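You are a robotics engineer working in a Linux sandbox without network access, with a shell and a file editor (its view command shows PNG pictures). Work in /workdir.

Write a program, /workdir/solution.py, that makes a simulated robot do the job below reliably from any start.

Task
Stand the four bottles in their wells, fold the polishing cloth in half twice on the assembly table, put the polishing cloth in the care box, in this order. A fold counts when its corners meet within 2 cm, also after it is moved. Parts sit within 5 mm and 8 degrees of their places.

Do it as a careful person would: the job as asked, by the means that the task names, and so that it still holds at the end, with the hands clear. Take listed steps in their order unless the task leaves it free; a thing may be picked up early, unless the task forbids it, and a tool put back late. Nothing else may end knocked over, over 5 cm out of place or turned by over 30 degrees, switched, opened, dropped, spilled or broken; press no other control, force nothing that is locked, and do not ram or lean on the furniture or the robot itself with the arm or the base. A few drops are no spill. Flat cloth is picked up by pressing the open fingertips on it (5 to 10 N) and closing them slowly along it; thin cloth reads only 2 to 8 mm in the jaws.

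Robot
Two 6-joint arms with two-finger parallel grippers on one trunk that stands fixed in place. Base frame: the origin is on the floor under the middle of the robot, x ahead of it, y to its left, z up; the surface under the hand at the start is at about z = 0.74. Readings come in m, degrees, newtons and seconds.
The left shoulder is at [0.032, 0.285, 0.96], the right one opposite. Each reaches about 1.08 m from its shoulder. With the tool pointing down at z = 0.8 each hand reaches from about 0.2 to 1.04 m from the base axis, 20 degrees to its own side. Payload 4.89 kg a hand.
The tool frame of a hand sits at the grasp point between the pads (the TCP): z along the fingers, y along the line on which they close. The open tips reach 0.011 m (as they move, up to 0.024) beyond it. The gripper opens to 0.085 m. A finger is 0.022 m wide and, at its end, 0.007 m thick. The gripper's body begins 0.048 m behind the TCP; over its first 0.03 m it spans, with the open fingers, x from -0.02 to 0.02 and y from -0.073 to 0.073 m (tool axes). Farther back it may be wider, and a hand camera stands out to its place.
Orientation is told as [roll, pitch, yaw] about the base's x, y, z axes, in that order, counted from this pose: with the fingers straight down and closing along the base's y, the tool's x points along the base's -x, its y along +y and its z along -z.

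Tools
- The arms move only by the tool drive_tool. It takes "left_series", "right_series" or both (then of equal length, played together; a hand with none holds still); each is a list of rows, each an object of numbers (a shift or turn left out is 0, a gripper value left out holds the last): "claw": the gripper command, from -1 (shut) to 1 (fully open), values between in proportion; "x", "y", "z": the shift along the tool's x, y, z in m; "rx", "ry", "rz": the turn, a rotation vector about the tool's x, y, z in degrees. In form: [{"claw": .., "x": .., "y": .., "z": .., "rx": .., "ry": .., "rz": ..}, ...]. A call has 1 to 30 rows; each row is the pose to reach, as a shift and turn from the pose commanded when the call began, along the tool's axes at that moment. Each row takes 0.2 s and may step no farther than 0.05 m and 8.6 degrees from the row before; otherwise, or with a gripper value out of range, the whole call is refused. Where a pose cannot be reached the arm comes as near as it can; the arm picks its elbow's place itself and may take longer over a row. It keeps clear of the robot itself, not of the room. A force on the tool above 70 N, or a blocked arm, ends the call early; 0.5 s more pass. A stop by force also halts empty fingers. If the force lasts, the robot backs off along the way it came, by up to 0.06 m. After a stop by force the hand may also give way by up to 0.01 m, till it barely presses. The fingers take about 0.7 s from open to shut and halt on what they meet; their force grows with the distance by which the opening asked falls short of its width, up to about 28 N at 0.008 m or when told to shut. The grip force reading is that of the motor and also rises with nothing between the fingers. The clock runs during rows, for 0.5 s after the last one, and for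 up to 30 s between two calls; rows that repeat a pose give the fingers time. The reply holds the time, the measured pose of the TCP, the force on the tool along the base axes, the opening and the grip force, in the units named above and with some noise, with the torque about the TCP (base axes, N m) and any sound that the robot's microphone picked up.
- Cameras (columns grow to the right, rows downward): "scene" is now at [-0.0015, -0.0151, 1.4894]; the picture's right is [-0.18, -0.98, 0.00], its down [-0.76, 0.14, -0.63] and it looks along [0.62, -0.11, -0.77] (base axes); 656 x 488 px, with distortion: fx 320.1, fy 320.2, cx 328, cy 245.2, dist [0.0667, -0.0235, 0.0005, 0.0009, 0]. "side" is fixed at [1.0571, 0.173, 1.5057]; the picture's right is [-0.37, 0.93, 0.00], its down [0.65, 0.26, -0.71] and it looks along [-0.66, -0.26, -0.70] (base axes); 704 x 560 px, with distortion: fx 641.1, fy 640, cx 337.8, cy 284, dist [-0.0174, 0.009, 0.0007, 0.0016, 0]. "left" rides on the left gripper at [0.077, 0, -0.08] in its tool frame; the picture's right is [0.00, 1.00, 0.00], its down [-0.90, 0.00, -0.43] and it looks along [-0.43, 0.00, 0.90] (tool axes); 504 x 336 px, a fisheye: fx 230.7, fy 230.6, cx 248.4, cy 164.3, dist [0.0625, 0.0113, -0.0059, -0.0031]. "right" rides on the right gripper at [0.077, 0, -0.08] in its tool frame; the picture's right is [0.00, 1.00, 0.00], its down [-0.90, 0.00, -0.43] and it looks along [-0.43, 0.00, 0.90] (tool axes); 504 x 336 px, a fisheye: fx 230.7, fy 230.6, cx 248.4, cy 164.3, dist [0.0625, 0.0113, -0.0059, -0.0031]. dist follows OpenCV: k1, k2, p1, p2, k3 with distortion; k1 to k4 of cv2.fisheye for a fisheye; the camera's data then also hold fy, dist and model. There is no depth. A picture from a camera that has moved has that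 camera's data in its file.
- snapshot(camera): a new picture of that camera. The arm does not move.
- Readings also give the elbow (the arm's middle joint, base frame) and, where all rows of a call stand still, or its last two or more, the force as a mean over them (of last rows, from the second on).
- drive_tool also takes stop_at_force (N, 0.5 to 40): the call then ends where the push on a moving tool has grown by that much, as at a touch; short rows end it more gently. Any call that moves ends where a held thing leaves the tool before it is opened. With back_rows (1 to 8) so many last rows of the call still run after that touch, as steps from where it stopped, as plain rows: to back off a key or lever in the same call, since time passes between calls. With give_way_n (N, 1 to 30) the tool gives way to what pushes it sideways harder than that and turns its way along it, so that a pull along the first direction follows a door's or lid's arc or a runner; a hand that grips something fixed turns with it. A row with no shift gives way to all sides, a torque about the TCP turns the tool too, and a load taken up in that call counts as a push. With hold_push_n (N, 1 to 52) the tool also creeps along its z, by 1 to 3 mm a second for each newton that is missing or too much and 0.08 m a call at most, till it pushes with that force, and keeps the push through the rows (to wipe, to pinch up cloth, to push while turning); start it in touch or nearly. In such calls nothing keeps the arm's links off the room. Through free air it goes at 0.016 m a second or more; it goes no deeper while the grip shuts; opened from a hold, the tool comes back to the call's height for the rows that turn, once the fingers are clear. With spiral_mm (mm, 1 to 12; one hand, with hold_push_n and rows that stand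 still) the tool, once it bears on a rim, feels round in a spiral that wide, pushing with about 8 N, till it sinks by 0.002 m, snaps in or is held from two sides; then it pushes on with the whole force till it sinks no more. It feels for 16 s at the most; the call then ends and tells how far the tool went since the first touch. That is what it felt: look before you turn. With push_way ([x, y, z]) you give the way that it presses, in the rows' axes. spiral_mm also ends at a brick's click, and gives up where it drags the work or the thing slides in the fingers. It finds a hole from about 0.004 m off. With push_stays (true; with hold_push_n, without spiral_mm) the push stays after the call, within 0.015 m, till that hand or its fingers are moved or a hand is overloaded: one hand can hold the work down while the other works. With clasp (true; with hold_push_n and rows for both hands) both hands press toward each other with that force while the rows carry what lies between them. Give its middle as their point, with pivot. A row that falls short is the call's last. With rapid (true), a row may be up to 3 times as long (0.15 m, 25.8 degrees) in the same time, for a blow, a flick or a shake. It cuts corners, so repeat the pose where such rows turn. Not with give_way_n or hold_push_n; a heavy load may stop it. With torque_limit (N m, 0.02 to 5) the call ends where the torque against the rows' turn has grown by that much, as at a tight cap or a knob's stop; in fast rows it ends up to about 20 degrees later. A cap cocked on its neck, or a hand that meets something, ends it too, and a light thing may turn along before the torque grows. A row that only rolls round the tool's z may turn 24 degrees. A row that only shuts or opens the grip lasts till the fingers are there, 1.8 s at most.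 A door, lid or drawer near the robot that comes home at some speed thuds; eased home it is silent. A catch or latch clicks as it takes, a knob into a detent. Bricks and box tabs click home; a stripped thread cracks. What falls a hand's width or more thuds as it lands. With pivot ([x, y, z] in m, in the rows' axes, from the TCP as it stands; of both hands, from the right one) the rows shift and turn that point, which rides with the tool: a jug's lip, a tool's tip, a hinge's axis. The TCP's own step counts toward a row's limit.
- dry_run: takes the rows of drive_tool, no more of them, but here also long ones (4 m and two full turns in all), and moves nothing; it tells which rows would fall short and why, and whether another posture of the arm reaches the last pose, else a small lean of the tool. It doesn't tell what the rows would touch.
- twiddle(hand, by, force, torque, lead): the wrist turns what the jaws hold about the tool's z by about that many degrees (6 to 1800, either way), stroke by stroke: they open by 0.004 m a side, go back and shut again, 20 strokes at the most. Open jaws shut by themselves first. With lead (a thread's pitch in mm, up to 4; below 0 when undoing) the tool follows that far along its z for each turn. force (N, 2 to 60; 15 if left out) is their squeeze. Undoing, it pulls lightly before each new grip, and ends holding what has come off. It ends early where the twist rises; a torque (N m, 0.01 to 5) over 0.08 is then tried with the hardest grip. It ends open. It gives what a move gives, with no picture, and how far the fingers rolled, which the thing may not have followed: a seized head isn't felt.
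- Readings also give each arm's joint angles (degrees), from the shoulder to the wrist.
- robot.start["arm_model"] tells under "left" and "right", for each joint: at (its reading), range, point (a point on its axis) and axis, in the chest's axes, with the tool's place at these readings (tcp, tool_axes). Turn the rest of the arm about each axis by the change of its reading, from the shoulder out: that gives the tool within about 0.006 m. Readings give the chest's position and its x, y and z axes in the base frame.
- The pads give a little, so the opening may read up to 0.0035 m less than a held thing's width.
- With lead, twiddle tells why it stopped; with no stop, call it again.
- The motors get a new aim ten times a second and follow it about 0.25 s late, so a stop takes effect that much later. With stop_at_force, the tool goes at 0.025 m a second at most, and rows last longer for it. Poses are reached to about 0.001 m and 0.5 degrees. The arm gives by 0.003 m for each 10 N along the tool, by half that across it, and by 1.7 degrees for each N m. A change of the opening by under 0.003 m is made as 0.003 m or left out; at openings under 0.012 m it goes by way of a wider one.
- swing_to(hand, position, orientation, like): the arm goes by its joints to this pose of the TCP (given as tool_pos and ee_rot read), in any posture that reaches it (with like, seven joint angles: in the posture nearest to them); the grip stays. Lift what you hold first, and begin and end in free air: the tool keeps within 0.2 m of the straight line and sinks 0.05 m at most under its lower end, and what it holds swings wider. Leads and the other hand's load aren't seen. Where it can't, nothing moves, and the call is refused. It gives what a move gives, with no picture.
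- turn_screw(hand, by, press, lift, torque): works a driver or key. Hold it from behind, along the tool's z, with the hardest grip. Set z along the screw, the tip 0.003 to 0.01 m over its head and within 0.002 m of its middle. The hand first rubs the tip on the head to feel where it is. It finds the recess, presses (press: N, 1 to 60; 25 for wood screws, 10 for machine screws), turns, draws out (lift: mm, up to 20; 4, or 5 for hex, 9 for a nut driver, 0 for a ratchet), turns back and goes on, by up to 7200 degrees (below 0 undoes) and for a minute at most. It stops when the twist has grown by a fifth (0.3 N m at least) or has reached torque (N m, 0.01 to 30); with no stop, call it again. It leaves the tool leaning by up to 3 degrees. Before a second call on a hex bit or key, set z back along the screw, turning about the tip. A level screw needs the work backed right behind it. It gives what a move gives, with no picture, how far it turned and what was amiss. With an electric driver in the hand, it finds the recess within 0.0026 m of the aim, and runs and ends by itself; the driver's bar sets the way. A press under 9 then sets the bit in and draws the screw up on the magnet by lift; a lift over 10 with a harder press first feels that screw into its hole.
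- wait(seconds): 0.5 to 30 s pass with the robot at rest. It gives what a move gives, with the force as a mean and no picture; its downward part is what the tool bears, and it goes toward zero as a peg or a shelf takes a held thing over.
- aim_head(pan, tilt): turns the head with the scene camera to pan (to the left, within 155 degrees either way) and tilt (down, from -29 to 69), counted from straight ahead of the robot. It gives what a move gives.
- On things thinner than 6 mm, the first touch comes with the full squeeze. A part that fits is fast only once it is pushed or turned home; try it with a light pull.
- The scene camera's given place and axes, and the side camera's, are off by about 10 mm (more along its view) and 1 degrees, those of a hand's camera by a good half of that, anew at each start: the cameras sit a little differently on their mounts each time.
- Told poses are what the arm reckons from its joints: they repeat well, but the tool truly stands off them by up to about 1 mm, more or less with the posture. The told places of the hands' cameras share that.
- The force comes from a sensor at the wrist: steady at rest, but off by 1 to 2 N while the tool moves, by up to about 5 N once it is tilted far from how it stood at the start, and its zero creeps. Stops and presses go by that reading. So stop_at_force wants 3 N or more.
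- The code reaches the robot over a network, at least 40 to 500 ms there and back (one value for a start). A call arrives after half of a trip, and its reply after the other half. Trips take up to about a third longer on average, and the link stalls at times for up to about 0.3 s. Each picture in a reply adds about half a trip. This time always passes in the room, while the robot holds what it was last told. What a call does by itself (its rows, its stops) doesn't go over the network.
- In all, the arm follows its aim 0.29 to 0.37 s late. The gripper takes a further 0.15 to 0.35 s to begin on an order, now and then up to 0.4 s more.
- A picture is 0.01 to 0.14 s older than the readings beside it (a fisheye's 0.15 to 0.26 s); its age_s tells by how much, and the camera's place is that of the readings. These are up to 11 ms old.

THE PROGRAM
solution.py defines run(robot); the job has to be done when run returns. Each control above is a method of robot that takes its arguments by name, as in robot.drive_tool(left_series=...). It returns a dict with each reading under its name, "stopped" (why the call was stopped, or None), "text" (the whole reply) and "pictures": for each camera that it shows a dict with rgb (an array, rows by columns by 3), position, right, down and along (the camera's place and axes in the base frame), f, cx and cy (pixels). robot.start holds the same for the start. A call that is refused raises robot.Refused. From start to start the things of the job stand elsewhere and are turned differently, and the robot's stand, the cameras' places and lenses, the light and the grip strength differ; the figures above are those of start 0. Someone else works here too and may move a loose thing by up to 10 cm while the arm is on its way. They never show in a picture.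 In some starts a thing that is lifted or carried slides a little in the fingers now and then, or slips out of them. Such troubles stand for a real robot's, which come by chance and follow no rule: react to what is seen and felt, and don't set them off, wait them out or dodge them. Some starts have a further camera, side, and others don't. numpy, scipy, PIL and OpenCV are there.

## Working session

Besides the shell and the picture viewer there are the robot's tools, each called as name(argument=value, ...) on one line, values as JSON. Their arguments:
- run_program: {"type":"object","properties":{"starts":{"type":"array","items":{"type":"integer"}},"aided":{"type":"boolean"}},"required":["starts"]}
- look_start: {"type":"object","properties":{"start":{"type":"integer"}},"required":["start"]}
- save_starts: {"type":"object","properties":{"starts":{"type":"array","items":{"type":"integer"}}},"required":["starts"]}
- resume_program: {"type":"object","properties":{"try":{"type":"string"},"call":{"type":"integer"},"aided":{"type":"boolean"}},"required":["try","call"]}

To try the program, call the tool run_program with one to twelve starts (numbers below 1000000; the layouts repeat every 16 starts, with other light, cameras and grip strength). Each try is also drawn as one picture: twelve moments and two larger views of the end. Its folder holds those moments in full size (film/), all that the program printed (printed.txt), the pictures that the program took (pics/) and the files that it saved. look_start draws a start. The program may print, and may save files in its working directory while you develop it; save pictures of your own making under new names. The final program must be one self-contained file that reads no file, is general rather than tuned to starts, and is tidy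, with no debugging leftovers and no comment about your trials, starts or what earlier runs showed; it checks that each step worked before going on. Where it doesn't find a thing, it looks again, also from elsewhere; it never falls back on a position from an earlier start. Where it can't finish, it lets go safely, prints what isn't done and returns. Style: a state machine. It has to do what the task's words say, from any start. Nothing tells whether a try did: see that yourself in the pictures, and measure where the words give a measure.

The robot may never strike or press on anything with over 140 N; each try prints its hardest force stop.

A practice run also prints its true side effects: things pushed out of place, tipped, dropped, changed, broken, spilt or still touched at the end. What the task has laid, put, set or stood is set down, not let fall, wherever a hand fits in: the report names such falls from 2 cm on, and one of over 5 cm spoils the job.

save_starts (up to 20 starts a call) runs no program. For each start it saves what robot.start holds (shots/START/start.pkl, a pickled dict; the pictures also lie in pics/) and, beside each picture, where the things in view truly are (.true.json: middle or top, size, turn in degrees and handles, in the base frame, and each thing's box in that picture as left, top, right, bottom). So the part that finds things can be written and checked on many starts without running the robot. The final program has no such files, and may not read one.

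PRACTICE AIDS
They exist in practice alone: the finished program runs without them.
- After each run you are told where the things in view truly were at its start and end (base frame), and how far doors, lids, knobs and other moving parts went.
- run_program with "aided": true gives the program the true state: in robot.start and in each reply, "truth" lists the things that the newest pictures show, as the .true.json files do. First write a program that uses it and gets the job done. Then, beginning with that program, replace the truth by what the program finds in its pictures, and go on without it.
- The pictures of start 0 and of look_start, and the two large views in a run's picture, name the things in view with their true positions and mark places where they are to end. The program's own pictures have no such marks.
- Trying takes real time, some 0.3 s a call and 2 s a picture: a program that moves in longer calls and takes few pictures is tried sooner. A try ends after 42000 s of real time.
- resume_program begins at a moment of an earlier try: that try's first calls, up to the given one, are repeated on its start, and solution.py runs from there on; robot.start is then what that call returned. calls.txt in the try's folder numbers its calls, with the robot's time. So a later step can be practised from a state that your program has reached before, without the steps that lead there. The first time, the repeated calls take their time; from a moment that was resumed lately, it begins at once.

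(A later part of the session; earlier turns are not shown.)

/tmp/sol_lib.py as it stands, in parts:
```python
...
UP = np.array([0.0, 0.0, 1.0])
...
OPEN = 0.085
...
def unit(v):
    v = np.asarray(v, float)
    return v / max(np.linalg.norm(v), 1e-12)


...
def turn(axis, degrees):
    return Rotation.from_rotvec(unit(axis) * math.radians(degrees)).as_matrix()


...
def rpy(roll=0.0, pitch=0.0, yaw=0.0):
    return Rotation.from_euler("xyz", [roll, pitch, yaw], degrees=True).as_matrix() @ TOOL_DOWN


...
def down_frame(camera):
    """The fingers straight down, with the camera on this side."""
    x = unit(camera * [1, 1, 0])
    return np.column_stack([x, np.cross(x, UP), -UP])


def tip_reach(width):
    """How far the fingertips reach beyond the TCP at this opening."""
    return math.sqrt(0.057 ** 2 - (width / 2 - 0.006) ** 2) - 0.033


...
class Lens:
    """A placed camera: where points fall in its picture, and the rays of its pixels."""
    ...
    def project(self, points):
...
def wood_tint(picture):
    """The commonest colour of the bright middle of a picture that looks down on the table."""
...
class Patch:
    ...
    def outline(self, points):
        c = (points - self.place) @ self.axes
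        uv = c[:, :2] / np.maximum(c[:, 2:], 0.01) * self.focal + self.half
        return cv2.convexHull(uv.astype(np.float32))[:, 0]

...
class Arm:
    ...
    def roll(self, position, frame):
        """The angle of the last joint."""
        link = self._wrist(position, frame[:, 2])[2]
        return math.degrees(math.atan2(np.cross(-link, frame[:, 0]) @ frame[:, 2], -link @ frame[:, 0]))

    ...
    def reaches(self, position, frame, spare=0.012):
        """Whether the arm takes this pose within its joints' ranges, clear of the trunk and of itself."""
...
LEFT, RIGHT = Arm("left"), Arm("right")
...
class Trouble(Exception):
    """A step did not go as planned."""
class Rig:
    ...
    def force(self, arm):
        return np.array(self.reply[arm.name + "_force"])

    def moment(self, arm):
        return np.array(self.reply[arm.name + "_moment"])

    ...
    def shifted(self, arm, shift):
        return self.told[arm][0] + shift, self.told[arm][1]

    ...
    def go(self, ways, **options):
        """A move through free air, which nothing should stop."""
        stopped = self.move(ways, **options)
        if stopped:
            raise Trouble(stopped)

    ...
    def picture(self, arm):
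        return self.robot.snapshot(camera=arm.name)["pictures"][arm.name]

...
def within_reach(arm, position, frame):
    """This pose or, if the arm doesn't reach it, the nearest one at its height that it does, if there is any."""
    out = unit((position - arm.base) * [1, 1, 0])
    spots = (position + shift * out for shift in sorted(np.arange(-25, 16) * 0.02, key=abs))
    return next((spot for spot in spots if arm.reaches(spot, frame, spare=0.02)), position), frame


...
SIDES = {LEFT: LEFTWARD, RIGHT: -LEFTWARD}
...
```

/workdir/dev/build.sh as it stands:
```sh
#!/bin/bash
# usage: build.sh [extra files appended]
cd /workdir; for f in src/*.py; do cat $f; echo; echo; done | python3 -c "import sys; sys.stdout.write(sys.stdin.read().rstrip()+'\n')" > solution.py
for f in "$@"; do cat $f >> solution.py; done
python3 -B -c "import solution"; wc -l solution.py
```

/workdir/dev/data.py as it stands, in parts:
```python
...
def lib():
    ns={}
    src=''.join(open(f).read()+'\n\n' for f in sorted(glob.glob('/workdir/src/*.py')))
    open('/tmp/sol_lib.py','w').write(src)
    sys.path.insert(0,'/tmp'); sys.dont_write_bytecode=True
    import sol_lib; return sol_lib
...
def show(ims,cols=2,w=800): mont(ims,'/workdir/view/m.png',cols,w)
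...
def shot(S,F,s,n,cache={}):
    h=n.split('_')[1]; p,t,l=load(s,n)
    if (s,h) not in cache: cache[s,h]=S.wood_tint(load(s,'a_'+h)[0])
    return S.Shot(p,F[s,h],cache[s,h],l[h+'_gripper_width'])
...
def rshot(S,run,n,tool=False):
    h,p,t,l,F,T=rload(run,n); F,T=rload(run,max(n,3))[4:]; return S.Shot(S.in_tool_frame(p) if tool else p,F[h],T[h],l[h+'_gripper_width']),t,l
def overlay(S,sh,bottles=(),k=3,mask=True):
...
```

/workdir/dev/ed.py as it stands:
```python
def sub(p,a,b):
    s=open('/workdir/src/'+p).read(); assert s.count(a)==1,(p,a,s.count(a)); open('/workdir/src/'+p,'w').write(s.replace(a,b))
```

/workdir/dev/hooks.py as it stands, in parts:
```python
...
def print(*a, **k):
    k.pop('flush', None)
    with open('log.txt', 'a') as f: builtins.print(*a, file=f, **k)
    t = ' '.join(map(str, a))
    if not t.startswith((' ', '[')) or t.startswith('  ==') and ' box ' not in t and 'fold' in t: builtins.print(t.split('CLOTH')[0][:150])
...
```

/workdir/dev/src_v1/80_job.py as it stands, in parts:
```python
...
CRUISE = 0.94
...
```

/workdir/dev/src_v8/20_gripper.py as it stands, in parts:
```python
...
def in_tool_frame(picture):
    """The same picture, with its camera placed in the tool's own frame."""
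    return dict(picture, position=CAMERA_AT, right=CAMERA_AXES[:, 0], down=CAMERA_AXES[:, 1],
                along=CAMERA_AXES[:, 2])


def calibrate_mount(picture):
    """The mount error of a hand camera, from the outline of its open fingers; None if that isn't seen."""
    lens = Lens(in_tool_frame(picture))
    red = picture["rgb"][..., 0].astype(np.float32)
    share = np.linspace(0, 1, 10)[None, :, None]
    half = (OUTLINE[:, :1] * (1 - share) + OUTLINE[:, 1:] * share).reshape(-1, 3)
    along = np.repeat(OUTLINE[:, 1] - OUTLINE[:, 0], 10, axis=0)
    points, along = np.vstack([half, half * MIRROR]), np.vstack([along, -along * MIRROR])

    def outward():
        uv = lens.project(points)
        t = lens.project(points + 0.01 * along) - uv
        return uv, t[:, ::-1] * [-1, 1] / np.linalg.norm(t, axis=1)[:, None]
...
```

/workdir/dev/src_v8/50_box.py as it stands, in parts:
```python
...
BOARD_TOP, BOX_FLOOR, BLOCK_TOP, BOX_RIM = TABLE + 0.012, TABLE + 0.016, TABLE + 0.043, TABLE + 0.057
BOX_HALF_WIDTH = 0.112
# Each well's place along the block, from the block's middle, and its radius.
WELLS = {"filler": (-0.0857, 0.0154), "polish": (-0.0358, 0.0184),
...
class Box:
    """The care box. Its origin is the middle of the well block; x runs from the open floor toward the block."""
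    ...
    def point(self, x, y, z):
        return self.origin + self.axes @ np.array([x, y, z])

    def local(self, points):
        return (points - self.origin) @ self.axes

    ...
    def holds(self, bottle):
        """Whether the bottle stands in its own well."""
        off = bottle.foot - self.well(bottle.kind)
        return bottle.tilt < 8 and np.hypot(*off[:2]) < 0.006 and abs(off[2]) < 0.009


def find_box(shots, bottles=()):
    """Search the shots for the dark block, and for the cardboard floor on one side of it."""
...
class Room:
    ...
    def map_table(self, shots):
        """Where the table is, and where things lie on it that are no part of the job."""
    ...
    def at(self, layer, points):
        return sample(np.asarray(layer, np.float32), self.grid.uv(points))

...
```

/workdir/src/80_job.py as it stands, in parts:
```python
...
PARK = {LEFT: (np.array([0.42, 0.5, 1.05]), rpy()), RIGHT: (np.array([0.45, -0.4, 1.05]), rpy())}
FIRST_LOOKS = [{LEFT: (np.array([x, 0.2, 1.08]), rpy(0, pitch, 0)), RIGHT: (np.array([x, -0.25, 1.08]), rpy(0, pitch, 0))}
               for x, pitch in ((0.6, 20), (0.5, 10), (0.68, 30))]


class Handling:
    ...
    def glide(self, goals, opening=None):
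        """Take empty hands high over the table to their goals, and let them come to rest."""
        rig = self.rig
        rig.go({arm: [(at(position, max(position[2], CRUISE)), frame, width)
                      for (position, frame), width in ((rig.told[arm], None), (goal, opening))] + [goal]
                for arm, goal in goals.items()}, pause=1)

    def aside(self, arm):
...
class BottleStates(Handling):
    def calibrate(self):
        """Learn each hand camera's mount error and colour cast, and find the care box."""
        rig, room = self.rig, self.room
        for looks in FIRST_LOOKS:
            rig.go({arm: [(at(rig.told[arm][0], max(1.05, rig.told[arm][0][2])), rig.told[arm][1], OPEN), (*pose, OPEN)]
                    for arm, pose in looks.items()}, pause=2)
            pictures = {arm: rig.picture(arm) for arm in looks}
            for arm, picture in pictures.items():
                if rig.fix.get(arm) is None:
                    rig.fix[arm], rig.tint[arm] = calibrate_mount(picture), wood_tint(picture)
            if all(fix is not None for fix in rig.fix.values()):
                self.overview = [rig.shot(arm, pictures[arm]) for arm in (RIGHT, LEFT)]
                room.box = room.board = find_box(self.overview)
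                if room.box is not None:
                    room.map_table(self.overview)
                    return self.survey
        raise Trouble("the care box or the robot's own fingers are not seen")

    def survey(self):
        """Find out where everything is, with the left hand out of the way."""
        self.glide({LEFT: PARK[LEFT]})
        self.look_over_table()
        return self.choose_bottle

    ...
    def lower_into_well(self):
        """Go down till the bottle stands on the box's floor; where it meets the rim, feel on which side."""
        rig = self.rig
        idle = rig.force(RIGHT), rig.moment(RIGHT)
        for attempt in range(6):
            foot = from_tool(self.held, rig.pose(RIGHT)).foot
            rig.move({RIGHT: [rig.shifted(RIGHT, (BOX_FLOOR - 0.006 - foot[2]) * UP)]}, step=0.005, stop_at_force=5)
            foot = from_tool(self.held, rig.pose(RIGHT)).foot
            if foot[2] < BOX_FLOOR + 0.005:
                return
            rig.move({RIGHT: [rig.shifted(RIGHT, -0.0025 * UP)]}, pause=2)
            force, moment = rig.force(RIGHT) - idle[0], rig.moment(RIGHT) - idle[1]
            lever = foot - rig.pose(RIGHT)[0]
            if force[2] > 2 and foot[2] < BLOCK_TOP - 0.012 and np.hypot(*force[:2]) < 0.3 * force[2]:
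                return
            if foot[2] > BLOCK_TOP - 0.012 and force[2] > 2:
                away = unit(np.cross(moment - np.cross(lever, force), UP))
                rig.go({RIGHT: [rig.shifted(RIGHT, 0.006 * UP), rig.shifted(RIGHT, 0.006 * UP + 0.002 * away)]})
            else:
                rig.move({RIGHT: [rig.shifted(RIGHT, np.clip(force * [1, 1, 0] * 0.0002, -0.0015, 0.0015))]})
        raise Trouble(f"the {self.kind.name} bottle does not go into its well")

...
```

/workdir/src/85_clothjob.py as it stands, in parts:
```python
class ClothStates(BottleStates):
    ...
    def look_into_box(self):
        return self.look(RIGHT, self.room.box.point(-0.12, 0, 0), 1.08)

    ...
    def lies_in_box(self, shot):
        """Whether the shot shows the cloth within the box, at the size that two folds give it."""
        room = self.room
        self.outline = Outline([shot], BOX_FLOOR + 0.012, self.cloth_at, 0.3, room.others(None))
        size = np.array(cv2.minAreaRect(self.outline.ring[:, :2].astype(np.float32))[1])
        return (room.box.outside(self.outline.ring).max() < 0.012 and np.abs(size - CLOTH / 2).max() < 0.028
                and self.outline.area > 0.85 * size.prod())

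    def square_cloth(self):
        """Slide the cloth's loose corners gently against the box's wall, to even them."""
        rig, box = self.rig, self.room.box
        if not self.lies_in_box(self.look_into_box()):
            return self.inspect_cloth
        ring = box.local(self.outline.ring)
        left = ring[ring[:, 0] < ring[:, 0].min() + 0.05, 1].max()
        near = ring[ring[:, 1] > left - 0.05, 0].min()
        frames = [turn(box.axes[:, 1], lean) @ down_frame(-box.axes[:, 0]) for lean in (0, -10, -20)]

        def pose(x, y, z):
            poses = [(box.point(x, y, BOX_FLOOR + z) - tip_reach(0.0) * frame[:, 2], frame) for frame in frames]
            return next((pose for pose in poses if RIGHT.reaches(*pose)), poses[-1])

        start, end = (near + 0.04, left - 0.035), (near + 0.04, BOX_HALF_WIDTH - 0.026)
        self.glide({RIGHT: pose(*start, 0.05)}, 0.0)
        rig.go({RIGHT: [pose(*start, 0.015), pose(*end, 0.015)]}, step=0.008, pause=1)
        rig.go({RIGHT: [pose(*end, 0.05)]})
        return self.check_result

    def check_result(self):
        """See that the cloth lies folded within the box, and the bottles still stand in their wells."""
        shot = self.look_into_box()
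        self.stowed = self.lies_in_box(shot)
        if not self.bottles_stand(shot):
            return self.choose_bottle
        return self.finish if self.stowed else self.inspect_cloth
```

```bash
cd /workdir; cat > /tmp/e2.py <<'EOF'
import sys; sys.path.insert(0,'dev')
from ed import sub
sub('20_gripper.py', '''def calibrate_mount(picture):
    """The mount error of a hand camera, from the outline of its open fingers; None if that isn't seen."""
    lens = Lens(in_tool_frame(picture))
    red = picture["rgb"][..., 0].astype(np.float32)
''', '''def calibrate_mount(pictures):
    """The mount error of a hand camera, from the outline of its open fingers; None if that isn't seen.

    The dark fingers stand out best against the brightest of the pictures' backgrounds."""
    lens = Lens(in_tool_frame(pictures[0]))
    red = np.max([picture["rgb"][..., 0] for picture in pictures], axis=0).astype(np.float32)
''')
sub('80_job.py', '''FIRST_LOOKS = [{LEFT: (np.array([x, 0.2, 1.08]), rpy(0, pitch, 0)), RIGHT: (np.array([x, -0.25, 1.08]), rpy(0, pitch, 0))}
               for x, pitch in ((0.6, 20), (0.5, 10), (0.68, 30))]
''', '''OVERVIEWS = [{arm: (np.array([x, y, 1.08]) + 0.225 * side, rpy(0, pitch, 0)) for arm, side in SIDES.items()}
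             for x, y, pitch in ((0.6, -0.025, 20), (0.5, 0.1, 35), (0.66, -0.13, 15))]
''')
sub('85_clothjob.py', 'for looks in FIRST_LOOKS:', 'for looks in OVERVIEWS:')
s=open('src/80_job.py').read()
a=s.index('        rig, room = self.rig, self.room\n        for looks in FIRST_LOOKS:'); b=s.index('    def survey(self):')
s=s[:a]+'''        rig, room, pairs = self.rig, self.room, []
        for looks in reversed(OVERVIEWS):
            rig.go({arm: [(at(rig.told[arm][0], max(1.05, rig.told[arm][0][2])), rig.told[arm][1], OPEN), (*pose, OPEN)]
                    for arm, pose in looks.items()}, pause=2)
            pairs.insert(0, {arm: rig.picture(arm) for arm in looks})
        for arm in SIDES:
            rig.fix[arm], rig.tint[arm] = calibrate_mount([pair[arm] for pair in pairs]), wood_tint(pairs[0][arm])
            if rig.fix[arm] is None:
                raise Trouble(f"the {arm.name} camera does not see its own fingers")
        for pair in pairs:
            self.overview = [rig.shot(arm, pair[arm]) for arm in (RIGHT, LEFT)]
            room.box = room.board = find_box(self.overview)
            if room.box is not None:
                room.map_table(self.overview)
                return self.survey
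        raise Trouble("the care box is not seen")

'''+s[b:]
open('src/80_job.py','w').write(s)
sub('50_box.py', 'np.hypot(*off[:2]) < 0.006 and abs(off[2]) < 0.009', 'np.hypot(*off[:2]) < 0.015 and abs(off[2]) < 0.015')
sub('80_job.py', '''        rig.go({arm: [(at(position, max(position[2], CRUISE)), frame, width)
                      for (position, frame), width in ((rig.told[arm], None), (goal, opening))] + [goal]
                for arm, goal in goals.items()}, pause=1)
''', '''
        def over(arm, pose):
            return pose if pose[0][2] >= CRUISE else within_reach(arm, at(pose[0], CRUISE), pose[1])

        rig.go({arm: [over(arm, rig.told[arm]), (*over(arm, goal), opening), goal] for arm, goal in goals.items()}, pause=1)
''')
sub('80_job.py', '''where it meets the rim, feel on which side."""
        rig = self.rig
        idle = rig.force(RIGHT), rig.moment(RIGHT)
        for attempt in range(6):
''', '''if it meets the rim, try round about, first away from it."""
        rig = self.rig
        idle, (aim, frame), away = (rig.force(RIGHT), rig.moment(RIGHT)), rig.told[RIGHT], None
        for swing in (0, 60, -60, 120, -120, 180, 0, 0):
''')
sub('80_job.py', '''                away = unit(np.cross(moment - np.cross(lever, force), UP))
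                rig.go({RIGHT: [rig.shifted(RIGHT, 0.006 * UP), rig.shifted(RIGHT, 0.006 * UP + 0.002 * away)]})
''', '''                away = unit(np.cross(moment - np.cross(lever, force), UP)) if away is None else away
                lifted = rig.shifted(RIGHT, 0.006 * UP)
                rig.go({RIGHT: [lifted, (at(aim + 0.0025 * turn(UP, swing) @ away, lifted[0][2]), frame)]})
''')
s=open('src/85_clothjob.py').read()
a=s.index('        """Slide the cloth\'s loose corners'); b=s.index('    def check_result(self):')
s=s[:a]+'''        """Slide the cloth's loose corners gently into the box's corner, so that the walls even them."""
        rig, box = self.rig, self.room.box
        if not self.lies_in_box(self.look_into_box()):
            return self.inspect_cloth
        ring = box.local(self.outline.ring)
        ring = ring[np.linalg.norm(ring - ring[np.argmax(ring[:, 1] - ring[:, 0])], axis=1) < 0.05]
        start = ring[:, 0].min() + 0.038, ring[:, 1].max() - 0.038
        end = BOX_NEAR_WALL + 0.026, BOX_HALF_WIDTH - 0.026

        def pose(spot, z, lean):
            frame = turn(box.axes[:, 1], -lean) @ down_frame(-box.axes[:, 0])
            return box.point(*spot, BOX_FLOOR + z) - tip_reach(0.0) * frame[:, 2], frame

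        lean = next((lean for lean in (0, 10, 20) if RIGHT.reaches(*pose(end, 0.015, lean))), 30)
        self.glide({RIGHT: pose(start, 0.05, lean)}, 0.0)
        rig.go({RIGHT: [pose(start, 0.015, lean), pose(end, 0.015, lean)]}, step=0.008, pause=1)
        rig.go({RIGHT: [pose(end, 0.05, lean)]})
        return self.check_result

'''+s[b:]
open('src/85_clothjob.py','w').write(s)
sub('50_box.py', 'BOX_HALF_WIDTH = 0.112\n', 'BOX_HALF_WIDTH, BOX_NEAR_WALL = 0.112, -0.268\n')
EOF
python3 /tmp/e2.py; sed -i 's/F,T=rload(run,max(n,3))\[4:\]/F,T=rload(run,max(n,3))[4:]; F,T=(F,T) if F else rload(run,max(n,7))[4:]/' dev/data.py
cat > /tmp/a6.py <<'EOF'
import sys; sys.path.insert(0,'/workdir/dev')
from data import *
S=lib()
for looks in S.OVERVIEWS: print([a.reaches(*p) for a,p in looks.items()], [round(a.roll(*p)) for a,p in looks.items()])
for tx in (0.66,0.71,0.76,0.86):
  for ty in (-0.29,-0.19,-0.09):
    box=S.Box(np.array([tx-0.074,ty-0.195,0]),0)
    def pose(spot,z,lean):
        frame = S.turn(box.axes[:, 1], -lean) @ S.down_frame(-box.axes[:, 0])
        return box.point(*spot, S.BOX_FLOOR + z) - S.tip_reach(0.0) * frame[:, 2], frame
    end=(-0.242,0.086)
    print(tx,ty,[int(S.RIGHT.reaches(*pose(end,0.015,l))) for l in (0,10,20,30)],[int(S.RIGHT.reaches(*pose(end,0.05,l))) for l in (0,10,20,30)],[int(S.RIGHT.reaches(*pose((-0.19,0.04),0.05,l))) for l in (0,10,20,30)], pose(end,0.015,20)[1][:,2].round(2))
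# check the near wall in a picture
sh,t,l=rshot(S,'080_start176',glob.glob('runs/080_start176/p0*_right.pkl').__len__() and int(sorted(glob.glob('runs/080_start176/p0*_right.pkl'))[-1].split('/p')[-1][:3]))
box=S.Box(np.array([0.686,-0.335,0]),0); k=3
im=cv2.resize(np.clip(sh.rgb*1.2,0,255).astype(np.uint8)[...,::-1],None,fx=k,fy=k,interpolation=cv2.INTER_CUBIC)
for z,c in ((S.BOX_FLOOR,(0,0,255)),(S.BOX_RIM,(255,0,0))):
  for y in np.arange(-0.112,0.113,0.016):
    u=(sh.lens.project(box.point(-0.268,y,z))+0.5)*k-0.5; cv2.circle(im,tuple(int(round(v)) for v in u),2,c,-1)
show([im[:700,300:1250]],1,950)
EOF
python3 /tmp/a6.py
```

```text
[np.True_, np.True_] [-8, 4]
[np.True_, np.True_] [3, 13]
[np.True_, np.True_] [-16, -5]
0.66 -0.29 [0, 0, 0, 0] [0, 0, 0, 0] [1, 0, 0, 0] [ 0.34  0.   -0.94]
0.66 -0.19 [0, 0, 0, 0] [0, 0, 0, 0] [1, 0, 0, 0] [ 0.34  0.   -0.94]
0.66 -0.09 [1, 0, 0, 0] [1, 0, 0, 0] [1, 1, 0, 0] [ 0.34  0.   -0.94]
0.71 -0.29 [1, 0, 0, 0] [1, 0, 0, 0] [1, 1, 0, 0] [ 0.34  0.   -0.94]
0.71 -0.19 [1, 0, 0, 0] [1, 0, 0, 0] [1, 1, 0, 0] [ 0.34  0.   -0.94]
0.71 -0.09 [1, 1, 0, 0] [1, 1, 0, 0] [1, 1, 1, 0] [ 0.34  0.   -0.94]
0.76 -0.29 [1, 1, 0, 0] [1, 1, 0, 0] [1, 1, 1, 0] [ 0.34  0.   -0.94]
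0.76 -0.19 [1, 1, 0, 0] [1, 1, 0, 0] [1, 1, 1, 0] [ 0.34  0.   -0.94]
0.76 -0.09 [1, 1, 1, 1] [1, 1, 1, 1] [1, 1, 1, 1] [ 0.34  0.   -0.94]
0.86 -0.29 [1, 1, 1, 1] [1, 1, 1, 1] [1, 1, 1, 1] [ 0.34  0.   -0.94]
0.86 -0.19 [1, 1, 1, 1] [1, 1, 1, 1] [1, 1, 1, 1] [ 0.34  0.   -0.94]
0.86 -0.09 [1, 1, 1, 1] [1, 1, 1, 1] [1, 1, 1, 1] [ 0.34  0.   -0.94]
```

View /workdir/view/m.png

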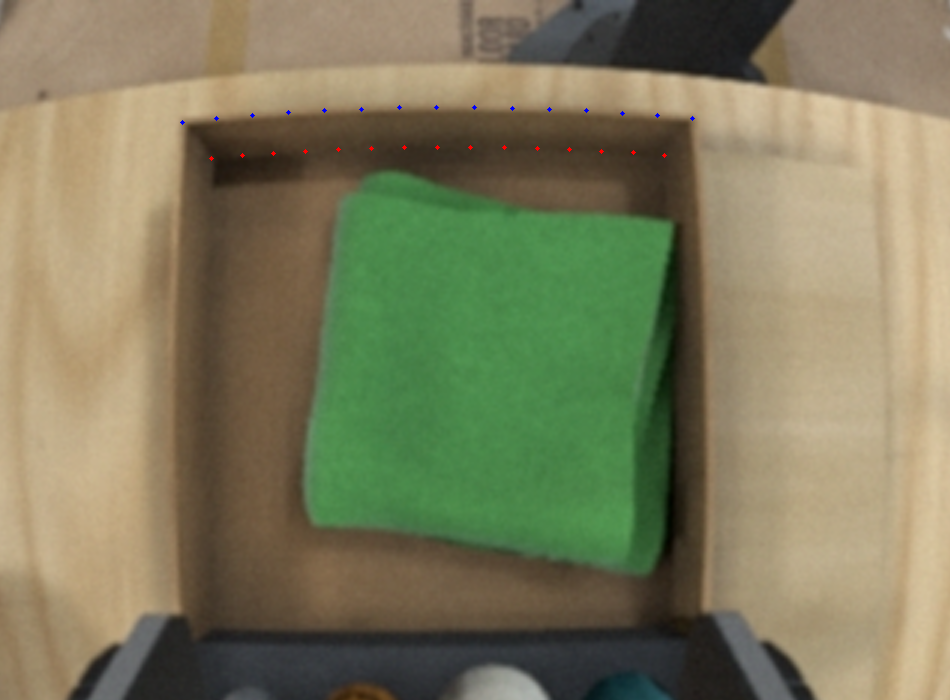

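```bash
cd /workdir; cat > /tmp/e3.py <<'EOF'
import sys; sys.path.insert(0,'dev')
from ed import sub
sub('85_clothjob.py', 'frame = turn(box.axes[:, 1], -lean) @ down_frame(-box.axes[:, 0])', 'frame = turn(box.axes[:, 1], lean) @ down_frame(-box.axes[:, 0])')
sub('85_clothjob.py', '''        lean = next((lean for lean in (0, 10, 20) if RIGHT.reaches(*pose(end, 0.015, lean))), 30)
''', '''        lean = max((0, 10, -10, 20, -20), key=lambda lean: all(RIGHT.reaches(*pose(spot, 0.03, lean)) for spot in (start, end)))
''')
EOF
python3 /tmp/e3.py; sed -i 's/box.axes\[:, 1\], -lean/box.axes[:, 1], lean/; /^# check the near/,$d' /tmp/a6.py; python3 /tmp/a6.py | sed -n 4,7p; dev/build.sh dev/hooks.py
```

```text
0.66 -0.29 [0, 1, 1, 1] [0, 1, 1, 1] [1, 1, 1, 1] [-0.34  0.   -0.94]
0.66 -0.19 [0, 1, 1, 1] [0, 1, 1, 1] [1, 1, 1, 1] [-0.34  0.   -0.94]
0.66 -0.09 [1, 1, 1, 1] [1, 1, 1, 1] [1, 1, 1, 1] [-0.34  0.   -0.94]
0.71 -0.29 [1, 1, 1, 1] [1, 1, 1, 1] [1, 1, 1, 1] [-0.34  0.   -0.94]
2487 solution.py
```

run_program(starts=[174,177,181,182,183,184,185,186,187,188,189,191], aided=true)

```text
start 174: the program ran to its end; ended at 433 s after 178 calls; force stops 0; side effects: none; picture: runs/081_start174/film.png
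truly, at the start (base frame, m): sealer bottle middle [0.426, -0.113, 0.806], turned 90.0 degrees; cleaner bottle middle [0.623, -0.083, 0.814], turned 169.0 degrees; polish bottle middle [0.554, 0.018, 0.757], turned -179.0 degrees; filler bottle middle [0.487, -0.004, 0.754], turned -179.0 degrees; polishing cloth middle [0.577, 0.168, 0.765], its own corners [[0.631, 0.247, 0.744], [0.593, 0.149, 0.742], [0.478, 0.238, 0.744], [0.679, 0.125, 0.751]], 21% lying open; assembly table top [0.71, -0.09, 0.74], turned -90.0 degrees; care box top [0.484, -0.285, 0.756], turned -90.0 degrees; care box middle [0.52, -0.285, 0.774], turned -90.0 degrees; care kit board middle [0.52, -0.23, 0.746], turned -90.0 degrees
truly, at the end (base frame, m): sealer bottle middle [0.636, -0.201, 0.81], turned 89.0 degrees; cleaner bottle middle [0.637, -0.26, 0.818], turned -179.0 degrees; polish bottle middle [0.638, -0.318, 0.803], turned 46.0 degrees; filler bottle middle [0.637, -0.369, 0.797], turned 37.0 degrees; polishing cloth middle [0.444, -0.251, 0.769], its own corners [[0.371, -0.184, 0.786], [0.387, -0.175, 0.759], [0.387, -0.175, 0.769], [0.386, -0.175, 0.775]], 25% lying open; assembly table top [0.71, -0.09, 0.74], turned -90.0 degrees; care box top [0.484, -0.284, 0.756], turned -90.0 degrees; care box middle [0.52, -0.284, 0.774], turned -90.0 degrees; care kit board middle [0.52, -0.23, 0.746], turned -90.0 degrees; purple t-shirt middle [0.687, -0.658, 0.784], its own corners (two of the hem, then the upper outer ends) [[0.695, -0.752, 0.743], [0.669, -0.648, 0.742], [0.816, -0.739, 0.752], [0.628, -0.727, 0.741]], the middle of its top edge [0.719, -0.548, 0.745], 12% lying open
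  == fold1 c2-c1 [2. 2. 7.] c3-c0 [-6. 15. 11.] max 16 
  == fold2 c0-c1 [ 6. -4. 19.] c3-c1 [ 3.  1. 12.] c2-c1 [1. 1. 5.] max 7 
Done.

start 177: the program ran to its end; ended at 400 s after 178 calls; force stops 0; side effects: none; picture: runs/081_start177/film.png
truly, at the start (base frame, m): sealer bottle middle [0.524, -0.165, 0.761], turned 179.0 degrees; cleaner bottle middle [0.713, -0.323, 0.814], turned 178.0 degrees; polish bottle middle [0.617, -0.257, 0.799], turned -32.0 degrees; filler bottle middle [0.737, -0.208, 0.754], turned 178.0 degrees; polishing cloth middle [0.565, -0.058, 0.765], its own corners [[0.62, 0.021, 0.744], [0.581, -0.077, 0.742], [0.466, 0.012, 0.744], [0.667, -0.101, 0.751]], 21% lying open; assembly table top [0.81, -0.29, 0.74], turned -90.0 degrees; care box top [0.584, -0.485, 0.756], turned -90.0 degrees; care box middle [0.62, -0.485, 0.774], turned -90.0 degrees; care kit board middle [0.62, -0.43, 0.746], turned -90.0 degrees
truly, at the end (base frame, m): sealer bottle middle [0.737, -0.403, 0.81], turned -164.0 degrees; cleaner bottle middle [0.737, -0.461, 0.818], turned -162.0 degrees; polish bottle middle [0.737, -0.52, 0.803], turned -32.0 degrees; filler bottle middle [0.736, -0.569, 0.797], turned 75.0 degrees; polishing cloth middle [0.545, -0.454, 0.769], its own corners [[0.471, -0.384, 0.786], [0.483, -0.375, 0.759], [0.486, -0.375, 0.764], [0.482, -0.375, 0.77]], 26% lying open; assembly table top [0.81, -0.29, 0.74], turned -90.0 degrees; care box top [0.584, -0.485, 0.756], turned -90.0 degrees; care kit board middle [0.62, -0.43, 0.746], turned -90.0 degrees; care box middle [0.62, -0.485, 0.774], turned -90.0 degrees
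  == fold1 c2-c1 [1. 2. 8.] c3-c0 [ 0. 12. 13.] max 12 
  == fold2 c0-c1 [ 2.  0. 20.] c3-c1 [-1.  1. 11.] c2-c1 [1. 2. 5.] max 3 
Done.

start 181: the program ran to its end; ended at 384 s after 165 calls; force stops 0; side effects: none; picture: runs/081_start181/film.png
truly, at the start (base frame, m): sealer bottle middle [0.434, -0.258, 0.806], turned 2.0 degrees; cleaner bottle middle [0.578, -0.313, 0.814], turned 144.0 degrees; polish bottle middle [0.372, -0.281, 0.799], turned -151.0 degrees; filler bottle middle [0.444, -0.324, 0.793], turned 63.0 degrees; polishing cloth middle [0.466, -0.031, 0.765], its own corners [[0.543, 0.027, 0.744], [0.476, -0.054, 0.742], [0.394, 0.066, 0.744], [0.55, -0.104, 0.751]], 20% lying open; assembly table top [0.66, -0.29, 0.74], turned -90.0 degrees; care box top [0.434, -0.485, 0.756], turned -90.0 degrees; care box middle [0.47, -0.485, 0.774], turned -90.0 degrees; care kit board middle [0.47, -0.43, 0.746], turned -90.0 degrees; purple t-shirt middle [0.637, -0.858, 0.784], its own corners (two of the hem, then the upper outer ends) [[0.645, -0.952, 0.743], [0.619, -0.848, 0.742], [0.766, -0.939, 0.752], [0.578, -0.927, 0.741]], the middle of its top edge [0.669, -0.748, 0.745], 12% lying open
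truly, at the end (base frame, m): sealer bottle middle [0.587, -0.402, 0.81], turned 33.0 degrees; cleaner bottle middle [0.586, -0.463, 0.818], turned 163.0 degrees; polish bottle middle [0.587, -0.521, 0.803], turned -148.0 degrees; filler bottle middle [0.586, -0.57, 0.797], turned 149.0 degrees; polishing cloth middle [0.394, -0.452, 0.769], its own corners [[0.321, -0.386, 0.786], [0.322, -0.381, 0.759], [0.33, -0.376, 0.767], [0.322, -0.376, 0.774]], 26% lying open; assembly table top [0.66, -0.29, 0.74], turned -90.0 degrees; care box top [0.434, -0.485, 0.756], turned -90.0 degrees; care box middle [0.47, -0.485, 0.774], turned -90.0 degrees; care kit board middle [0.47, -0.43, 0.746], turned -90.0 degrees
insert_bottle: stopped in row 9 (right hand): the held thing left the tool; the commanded pose is now the measured one
  == fold1 c2-c1 [-2.  0.  5.] c3-c0 [-7. 11. 12.] max 13 
  == fold2 c0-c1 [10. -6. 21.] c3-c1 [ 2. -2. 11.] c2-c1 [-2.  1.  6.] max 14 
Done.

start 182: the program ran to its end; ended at 639 s after 253 calls; force stops 0; side effects: none; picture: runs/081_start182/film.png
truly, at the start (base frame, m): sealer bottle middle [0.38, -0.12, 0.761], turned 11.0 degrees; cleaner bottle middle [0.663, -0.269, 0.814], turned 14.0 degrees; polish bottle middle [0.582, -0.275, 0.799], turned -95.0 degrees; filler bottle middle [0.533, -0.206, 0.793], turned 47.0 degrees; polishing cloth middle [0.564, -0.041, 0.765], its own corners [[0.606, 0.045, 0.744], [0.583, -0.058, 0.742], [0.455, 0.013, 0.743], [0.671, -0.068, 0.751]], 21% lying open; assembly table top [0.76, -0.24, 0.74], turned -90.0 degrees; care box top [0.534, -0.435, 0.756], turned -90.0 degrees; care box middle [0.57, -0.435, 0.774], turned -90.0 degrees; care kit board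 middle [0.57, -0.38, 0.746], turned -90.0 degrees
truly, at the end (base frame, m): sealer bottle middle [0.686, -0.353, 0.81], turned 129.0 degrees; cleaner bottle middle [0.687, -0.411, 0.818], turned 35.0 degrees; polish bottle middle [0.687, -0.471, 0.803], turned -95.0 degrees; filler bottle middle [0.687, -0.52, 0.797], turned 57.0 degrees; polishing cloth middle [0.495, -0.407, 0.769], its own corners [[0.421, -0.339, 0.777], [0.426, -0.326, 0.759], [0.431, -0.325, 0.765], [0.427, -0.327, 0.77]], 26% lying open; assembly table top [0.76, -0.24, 0.74], turned -90.0 degrees; care box top [0.534, -0.435, 0.756], turned -90.0 degrees; care kit board middle [0.57, -0.38, 0.746], turned -90.0 degrees; care box middle [0.57, -0.435, 0.774], turned -90.0 degrees
take_bottle: stopped in row 3 (right hand): the held thing left the tool; the commanded pose is now the measured one
set_bottle_down: stopped in row 5 (right hand): the held thing left the tool; the commanded pose is now the measured one
insert_bottle: stopped in row 6 (right hand): the held thing left the tool; the commanded pose is now the measured one
insert_bottle: stopped in row 10 (right hand): the held thing left the tool; the commanded pose is now the measured one
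  == fold1 c2-c1 [-5.  1.  5.] c3-c0 [-3. 12. 11.] max 12 
  == fold2 c0-c1 [  4. -12.  18.] c3-c1 [-4. -5. 11.] c2-c1 [-5.  0.  5.] max 15 
Done.

start 183: the program ran to its end; ended at 485 s after 224 calls; force stops 0; side effects: none; picture: runs/081_start183/film.png
truly, at the start (base frame, m): sealer bottle middle [0.451, -0.116, 0.761], turned -1.0 degrees; cleaner bottle middle [0.661, -0.225, 0.814], turned -149.0 degrees; polish bottle middle [0.589, -0.226, 0.799], turned -54.0 degrees; filler bottle middle [0.432, -0.234, 0.793], turned 35.0 degrees; polishing cloth middle [0.572, -0.025, 0.764], its own corners [[0.618, 0.059, 0.744], [0.591, -0.042, 0.742], [0.462, 0.035, 0.743], [0.678, -0.058, 0.752]], 22% lying open; assembly table top [0.71, -0.24, 0.74], turned -90.0 degrees; care box top [0.484, -0.435, 0.756], turned -90.0 degrees; care box middle [0.52, -0.435, 0.774], turned -90.0 degrees; care kit board middle [0.52, -0.38, 0.746], turned -90.0 degrees
truly, at the end (base frame, m): sealer bottle middle [0.637, -0.352, 0.81], turned -12.0 degrees; cleaner bottle middle [0.637, -0.412, 0.818], turned -129.0 degrees; polish bottle middle [0.636, -0.471, 0.803], turned -55.0 degrees; filler bottle middle [0.637, -0.52, 0.797], turned 45.0 degrees; polishing cloth middle [0.447, -0.405, 0.769], its own corners [[0.371, -0.342, 0.779], [0.387, -0.325, 0.774], [0.373, -0.326, 0.764], [0.378, -0.331, 0.759]], 26% lying open; assembly table top [0.71, -0.24, 0.74], turned -90.0 degrees; care box top [0.484, -0.435, 0.756], turned -90.0 degrees; care box middle [0.52, -0.435, 0.774], turned -90.0 degrees; care kit board middle [0.52, -0.38, 0.746], turned -90.0 degrees
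  == fold1 c2-c1 [ 4. 12.  4.] c3-c0 [-18.  21.   7.] max 28 
  == fold1 c2-c3 [-7. -1.  5.] c1-c0 [6. 2. 6.] max 7 
  == fold2 c0-c3 [-12. -16.  19.] c1-c3 [ 0. -1. 14.] c2-c3 [-7. -1.  4.] max 20 
Done.

start 184: the program ran to its end; ended at 359 s after 169 calls; force stops 0; side effects: none; picture: runs/081_start184/film.png
truly, at the start (base frame, m): sealer bottle middle [0.524, -0.221, 0.806], turned -132.0 degrees; cleaner bottle middle [0.693, -0.215, 0.814], turned -55.0 degrees; polish bottle middle [0.613, -0.273, 0.799], turned -37.0 degrees; filler bottle middle [0.438, -0.213, 0.793], turned -34.0 degrees; polishing cloth middle [0.567, -0.041, 0.765], its own corners [[0.618, 0.04, 0.744], [0.584, -0.06, 0.742], [0.465, 0.023, 0.744], [0.671, -0.08, 0.751]], 21% lying open; assembly table top [0.76, -0.24, 0.74], turned -90.0 degrees; care box top [0.534, -0.435, 0.756], turned -90.0 degrees; care box middle [0.57, -0.435, 0.774], turned -90.0 degrees; care kit board middle [0.57, -0.38, 0.746], turned -90.0 degrees
truly, at the end (base frame, m): sealer bottle middle [0.685, -0.354, 0.81], turned -155.0 degrees; cleaner bottle middle [0.687, -0.412, 0.818], turned -36.0 degrees; polish bottle middle [0.686, -0.471, 0.803], turned -38.0 degrees; filler bottle middle [0.686, -0.521, 0.797], turned -56.0 degrees; polishing cloth middle [0.494, -0.406, 0.769], its own corners [[0.421, -0.339, 0.789], [0.421, -0.326, 0.759], [0.433, -0.326, 0.767], [0.425, -0.326, 0.776]], 26% lying open; assembly table top [0.76, -0.24, 0.74], turned -90.0 degrees; care box top [0.534, -0.435, 0.756], turned -90.0 degrees; care kit board middle [0.57, -0.38, 0.746], turned -90.0 degrees; care box middle [0.57, -0.435, 0.774], turned -90.0 degrees
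insert_bottle: stopped in row 7 (right hand): the held thing left the tool; the commanded pose is now the measured one
  == fold1 c2-c1 [4. 3. 7.] c3-c0 [-5. 14. 13.] max 15 
  == fold2 c0-c1 [10. -4. 20.] c3-c1 [ 2. -2. 12.] c2-c1 [3. 3. 5.] max 11 
Done.

start 185: the program ran to its end; ended at 328 s after 169 calls; force stops 0; side effects: none; picture: runs/081_start185/film.png
truly, at the start (base frame, m): sealer bottle middle [0.487, -0.223, 0.806], turned -108.0 degrees; cleaner bottle middle [0.642, -0.2, 0.814], turned -90.0 degrees; polish bottle middle [0.57, -0.208, 0.799], turned -80.0 degrees; filler bottle middle [0.383, -0.109, 0.754], turned 0.0 degrees; polishing cloth middle [0.514, 0.013, 0.765], its own corners [[0.541, 0.105, 0.744], [0.536, 0.0, 0.742], [0.398, 0.048, 0.744], [0.625, 0.004, 0.751]], 21% lying open; assembly table top [0.71, -0.19, 0.74], turned -90.0 degrees; care box top [0.484, -0.385, 0.756], turned -90.0 degrees; care box middle [0.52, -0.385, 0.774], turned -90.0 degrees; care kit board middle [0.52, -0.33, 0.746], turned -90.0 degrees
truly, at the end (base frame, m): sealer bottle middle [0.636, -0.3, 0.81], turned -99.0 degrees; cleaner bottle middle [0.637, -0.361, 0.818], turned -80.0 degrees; polish bottle middle [0.637, -0.419, 0.803], turned -89.0 degrees; filler bottle middle [0.637, -0.469, 0.797], turned -73.0 degrees; polishing cloth middle [0.443, -0.35, 0.769], its own corners [[0.371, -0.281, 0.781], [0.37, -0.28, 0.759], [0.371, -0.277, 0.765], [0.374, -0.275, 0.774]], 24% lying open; assembly table top [0.71, -0.19, 0.74], turned -90.0 degrees; care box top [0.484, -0.384, 0.756], turned -90.0 degrees; care box middle [0.52, -0.384, 0.774], turned -90.0 degrees; care kit board middle [0.52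, -0.33, 0.746], turned -90.0 degrees
  == fold1 c2-c1 [ 0. -1.  6.] c3-c0 [-8. 12. 11.] max 14 
  == fold2 c0-c1 [13.  1. 23.] c3-c1 [ 6.  6. 11.] c2-c1 [0. 0. 6.] max 13 
Done.

start 186: the program ran to its end; ended at 706 s after 269 calls; force stops 0; side effects: none; picture: runs/081_start186/film.png
truly, at the start (base frame, m): sealer bottle middle [0.49, -0.268, 0.806], turned -116.0 degrees; cleaner bottle middle [0.829, -0.2, 0.765], turned -88.0 degrees; polish bottle middle [0.561, -0.127, 0.757], turned -1.0 degrees; filler bottle middle [0.434, -0.159, 0.754], turned 180.0 degrees; polishing cloth middle [0.625, -0.009, 0.765], its own corners [[0.7, 0.051, 0.744], [0.635, -0.032, 0.742], [0.55, 0.086, 0.744], [0.711, -0.079, 0.751]], 21% lying open; assembly table top [0.76, -0.24, 0.74], turned -90.0 degrees; care box top [0.534, -0.435, 0.756], turned -90.0 degrees; care box middle [0.57, -0.435, 0.774], turned -90.0 degrees; care kit board middle [0.57, -0.38, 0.746], turned -90.0 degrees; purple t-shirt middle [0.737, -0.808, 0.784], its own corners (two of the hem, then the upper outer ends) [[0.745, -0.902, 0.743], [0.719, -0.798, 0.742], [0.866, -0.889, 0.752], [0.678, -0.877, 0.741]], the middle of its top edge [0.769, -0.698, 0.745], 12% lying open
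truly, at the end (base frame, m): sealer bottle middle [0.686, -0.352, 0.81], turned -86.0 degrees; cleaner bottle middle [0.687, -0.413, 0.818], turned -73.0 degrees; polish bottle middle [0.686, -0.47, 0.803], turned -57.0 degrees; filler bottle middle [0.687, -0.52, 0.797], turned 96.0 degrees; polishing cloth middle [0.493, -0.403, 0.769], its own corners [[0.421, -0.327, 0.789], [0.421, -0.35, 0.758], [0.421, -0.342, 0.764], [0.422, -0.326, 0.768]], 25% lying open; assembly table top [0.76, -0.24, 0.74], turned -90.0 degrees; care box top [0.534, -0.435, 0.756], turned -90.0 degrees; care kit board middle [0.57, -0.38, 0.746], turned -90.0 degrees; care box middle [0.57, -0.435, 0.774], turned -90.0 degrees
insert_bottle: stopped in row 4 (right hand): the held thing left the tool; the commanded pose is now the measured one
set_bottle_down: stopped in row 4 (right hand): the held thing left the tool; the commanded pose is now the measured one
insert_bottle: stopped in row 6 (right hand): the held thing left the tool; the commanded pose is now the measured one
  == fold1 c2-c1 [-2.  2.  6.] c3-c0 [-8. 11. 10.] max 14 
  == fold2 c0-c1 [12. -3. 22.] c3-c1 [ 6.  6. 11.] c2-c1 [-2.  2.  6.] max 15 
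Done.

start 187: the program ran to its end; ended at 384 s after 179 calls; force stops 0; side effects: none; picture: runs/081_start187/film.png
truly, at the start (base frame, m): sealer bottle middle [0.676, -0.107, 0.806], turned 94.0 degrees; cleaner bottle middle [0.567, 0.052, 0.765], turned 178.0 degrees; polish bottle middle [0.401, 0.009, 0.757], turned 0.0 degrees; filler bottle middle [0.563, -0.137, 0.793], turned 61.0 degrees; polishing cloth middle [0.539, 0.174, 0.765], its own corners [[0.616, 0.23, 0.744], [0.548, 0.15, 0.742], [0.468, 0.272, 0.744], [0.622, 0.099, 0.751]], 21% lying open; assembly table top [0.71, -0.09, 0.74], turned -90.0 degrees; care box top [0.484, -0.285, 0.756], turned -90.0 degrees; care box middle [0.52, -0.285, 0.774], turned -90.0 degrees; care kit board middle [0.52, -0.23, 0.746], turned -90.0 degrees
truly, at the end (base frame, m): sealer bottle middle [0.637, -0.203, 0.81], turned 104.0 degrees; cleaner bottle middle [0.637, -0.262, 0.818], turned 106.0 degrees; polish bottle middle [0.637, -0.32, 0.803], turned -176.0 degrees; filler bottle middle [0.637, -0.37, 0.797], turned 71.0 degrees; polishing cloth middle [0.443, -0.252, 0.769], its own corners [[0.371, -0.191, 0.787], [0.381, -0.175, 0.759], [0.38, -0.176, 0.766], [0.38, -0.175, 0.775]], 25% lying open; assembly table top [0.71, -0.09, 0.74], turned -90.0 degrees; care box top [0.484, -0.285, 0.756], turned -90.0 degrees; care box middle [0.52, -0.285, 0.774], turned -90.0 degrees; care kit board middle [0.52, -0.23, 0.746], turned -90.0 degrees; purple t-shirt middle [0.687, -0.658, 0.784], its own corners (two of the hem, then the upper outer ends) [[0.695, -0.752, 0.743], [0.669, -0.648, 0.742], [0.816, -0.739, 0.752], [0.628, -0.727, 0.741]], the middle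 of its top edge [0.719, -0.548, 0.745], 12% lying open
  == fold1 c2-c1 [2. 2. 5.] c3-c0 [-6. 11. 10.] max 13 
  == fold2 c0-c1 [ 6. -4. 20.] c3-c1 [ 3.  2. 12.] c2-c1 [2. 2. 5.] max 7 
Done.

start 188: the program ran to its end; ended at 427 s after 194 calls; force stops 0; side effects: none; picture: runs/081_start188/film.png
truly, at the start (base frame, m): sealer bottle middle [0.409, -0.124, 0.761], turned -167.0 degrees; cleaner bottle middle [0.4, -0.264, 0.814], turned 177.0 degrees; polish bottle middle [0.585, -0.231, 0.799], turned 86.0 degrees; filler bottle middle [0.378, -0.157, 0.754], turned 15.0 degrees; polishing cloth middle [0.534, -0.053, 0.764], its own corners [[0.563, 0.038, 0.745], [0.555, -0.068, 0.742], [0.414, -0.011, 0.743], [0.644, -0.068, 0.751]], 22% lying open; assembly table top [0.71, -0.24, 0.74], turned -90.0 degrees; care box top [0.484, -0.435, 0.756], turned -90.0 degrees; care box middle [0.52, -0.435, 0.774], turned -90.0 degrees; care kit board middle [0.52, -0.38, 0.746], turned -90.0 degrees; purple t-shirt middle [0.687, -0.808, 0.784], its own corners (two of the hem, then the upper outer ends) [[0.695, -0.902, 0.743], [0.669, -0.798, 0.742], [0.816, -0.889, 0.752], [0.628, -0.877, 0.741]], the middle of its top edge [0.719, -0.698, 0.745], 12% lying open
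truly, at the end (base frame, m): sealer bottle middle [0.635, -0.352, 0.81], turned 110.0 degrees; cleaner bottle middle [0.636, -0.412, 0.818], turned -163.0 degrees; polish bottle middle [0.636, -0.47, 0.803], turned 85.0 degrees; filler bottle middle [0.636, -0.521, 0.797], turned -122.0 degrees; polishing cloth middle [0.444, -0.405, 0.769], its own corners [[0.371, -0.333, 0.776], [0.371, -0.331, 0.759], [0.382, -0.325, 0.764], [0.371, -0.331, 0.77]], 26% lying open; assembly table top [0.71, -0.24, 0.74], turned -90.0 degrees; care box top [0.484, -0.435, 0.756], turned -90.0 degrees; care box middle [0.52, -0.435, 0.774], turned -90.0 degrees; care kit board middle [0.52, -0.38, 0.746], turned -90.0 degrees
  == fold1 c2-c1 [5. 3. 6.] c3-c0 [-9. 12.  8.] max 15 
  == fold2 c0-c1 [11. -4. 21.] c3-c1 [ 3. -3. 13.] c2-c1 [5. 4. 6.] max 12 
Done.

start 189: the program ran to its end; ended at 397 s after 189 calls; force stops 0; side effects: none; picture: runs/081_start189/film.png
truly, at the start (base frame, m): sealer bottle middle [0.4, -0.296, 0.806], turned 2.0 degrees; cleaner bottle middle [0.661, -0.161, 0.765], turned -3.0 degrees; polish bottle middle [0.492, -0.302, 0.799], turned 136.0 degrees; filler bottle middle [0.313, -0.322, 0.793], turned -9.0 degrees; polishing cloth middle [0.465, -0.036, 0.765], its own corners [[0.541, 0.023, 0.744], [0.475, -0.059, 0.742], [0.391, 0.06, 0.744], [0.55, -0.108, 0.751]], 20% lying open; assembly table top [0.66, -0.29, 0.74], turned -90.0 degrees; care box top [0.434, -0.485, 0.756], turned -90.0 degrees; care box middle [0.47, -0.485, 0.774], turned -90.0 degrees; care kit board middle [0.47, -0.43, 0.746], turned -90.0 degrees
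truly, at the end (base frame, m): sealer bottle middle [0.587, -0.402, 0.81], turned 29.0 degrees; cleaner bottle middle [0.587, -0.462, 0.818], turned -91.0 degrees; polish bottle middle [0.587, -0.52, 0.803], turned 109.0 degrees; filler bottle middle [0.587, -0.57, 0.797], turned 21.0 degrees; polishing cloth middle [0.393, -0.45, 0.769], its own corners [[0.321, -0.377, 0.781], [0.329, -0.376, 0.759], [0.33, -0.376, 0.766], [0.324, -0.376, 0.776]], 24% lying open; assembly table top [0.66, -0.29, 0.74], turned -90.0 degrees; care box top [0.434, -0.485, 0.756], turned -90.0 degrees; care box middle [0.47, -0.485, 0.774], turned -90.0 degrees; care kit board middle [0.47, -0.43, 0.746], turned -90.0 degrees
  == fold1 c2-c1 [4. 3. 7.] c3-c0 [-4. 13. 14.] max 14 
  == fold2 c0-c1 [ 6. -1. 21.] c3-c1 [ 2.  0. 12.] c2-c1 [4. 3. 5.] max 6 
Done.

start 191: the program ran to its end; ended at 397 s after 178 calls; force stops 0; side effects: none; picture: runs/081_start191/film.png
truly, at the start (base frame, m): sealer bottle middle [0.593, -0.069, 0.761], turned -179.0 degrees; cleaner bottle middle [0.702, -0.196, 0.814], turned 83.0 degrees; polish bottle middle [0.519, -0.084, 0.757], turned 180.0 degrees; filler bottle middle [0.464, -0.177, 0.793], turned -70.0 degrees; polishing cloth middle [0.622, 0.039, 0.765], its own corners [[0.706, 0.086, 0.744], [0.629, 0.014, 0.742], [0.563, 0.144, 0.744], [0.696, -0.045, 0.751]], 21% lying open; assembly table top [0.76, -0.19, 0.74], turned -90.0 degrees; care box top [0.534, -0.385, 0.756], turned -90.0 degrees; care box middle [0.57, -0.385, 0.774], turned -90.0 degrees; care kit board middle [0.57, -0.33, 0.746], turned -90.0 degrees; purple t-shirt middle [0.737, -0.758, 0.784], its own corners (two of the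 hem, then the upper outer ends) [[0.745, -0.852, 0.743], [0.719, -0.748, 0.742], [0.866, -0.839, 0.752], [0.678, -0.827, 0.741]], the middle of its top edge [0.769, -0.648, 0.745], 12% lying open
truly, at the end (base frame, m): sealer bottle middle [0.687, -0.302, 0.81], turned 98.0 degrees; cleaner bottle middle [0.687, -0.362, 0.818], turned 93.0 degrees; polish bottle middle [0.687, -0.419, 0.803], turned 152.0 degrees; filler bottle middle [0.686, -0.47, 0.797], turned -60.0 degrees; polishing cloth middle [0.495, -0.354, 0.769], its own corners [[0.421, -0.286, 0.785], [0.421, -0.284, 0.759], [0.428, -0.276, 0.767], [0.422, -0.276, 0.773]], 26% lying open; assembly table top [0.76, -0.19, 0.74], turned -90.0 degrees; care box top [0.534, -0.385, 0.756], turned -90.0 degrees; care box middle [0.57, -0.385, 0.774], turned -90.0 degrees; care kit board middle [0.57, -0.33, 0.746], turned -90.0 degrees
  == fold1 c2-c1 [0. 4. 5.] c3-c0 [-6. 11.  9.] max 13 
  == fold2 c0-c1 [ 9. -1. 22.] c3-c1 [ 4.  3. 12.] c2-c1 [0. 4. 5.] max 10 
Done.
```

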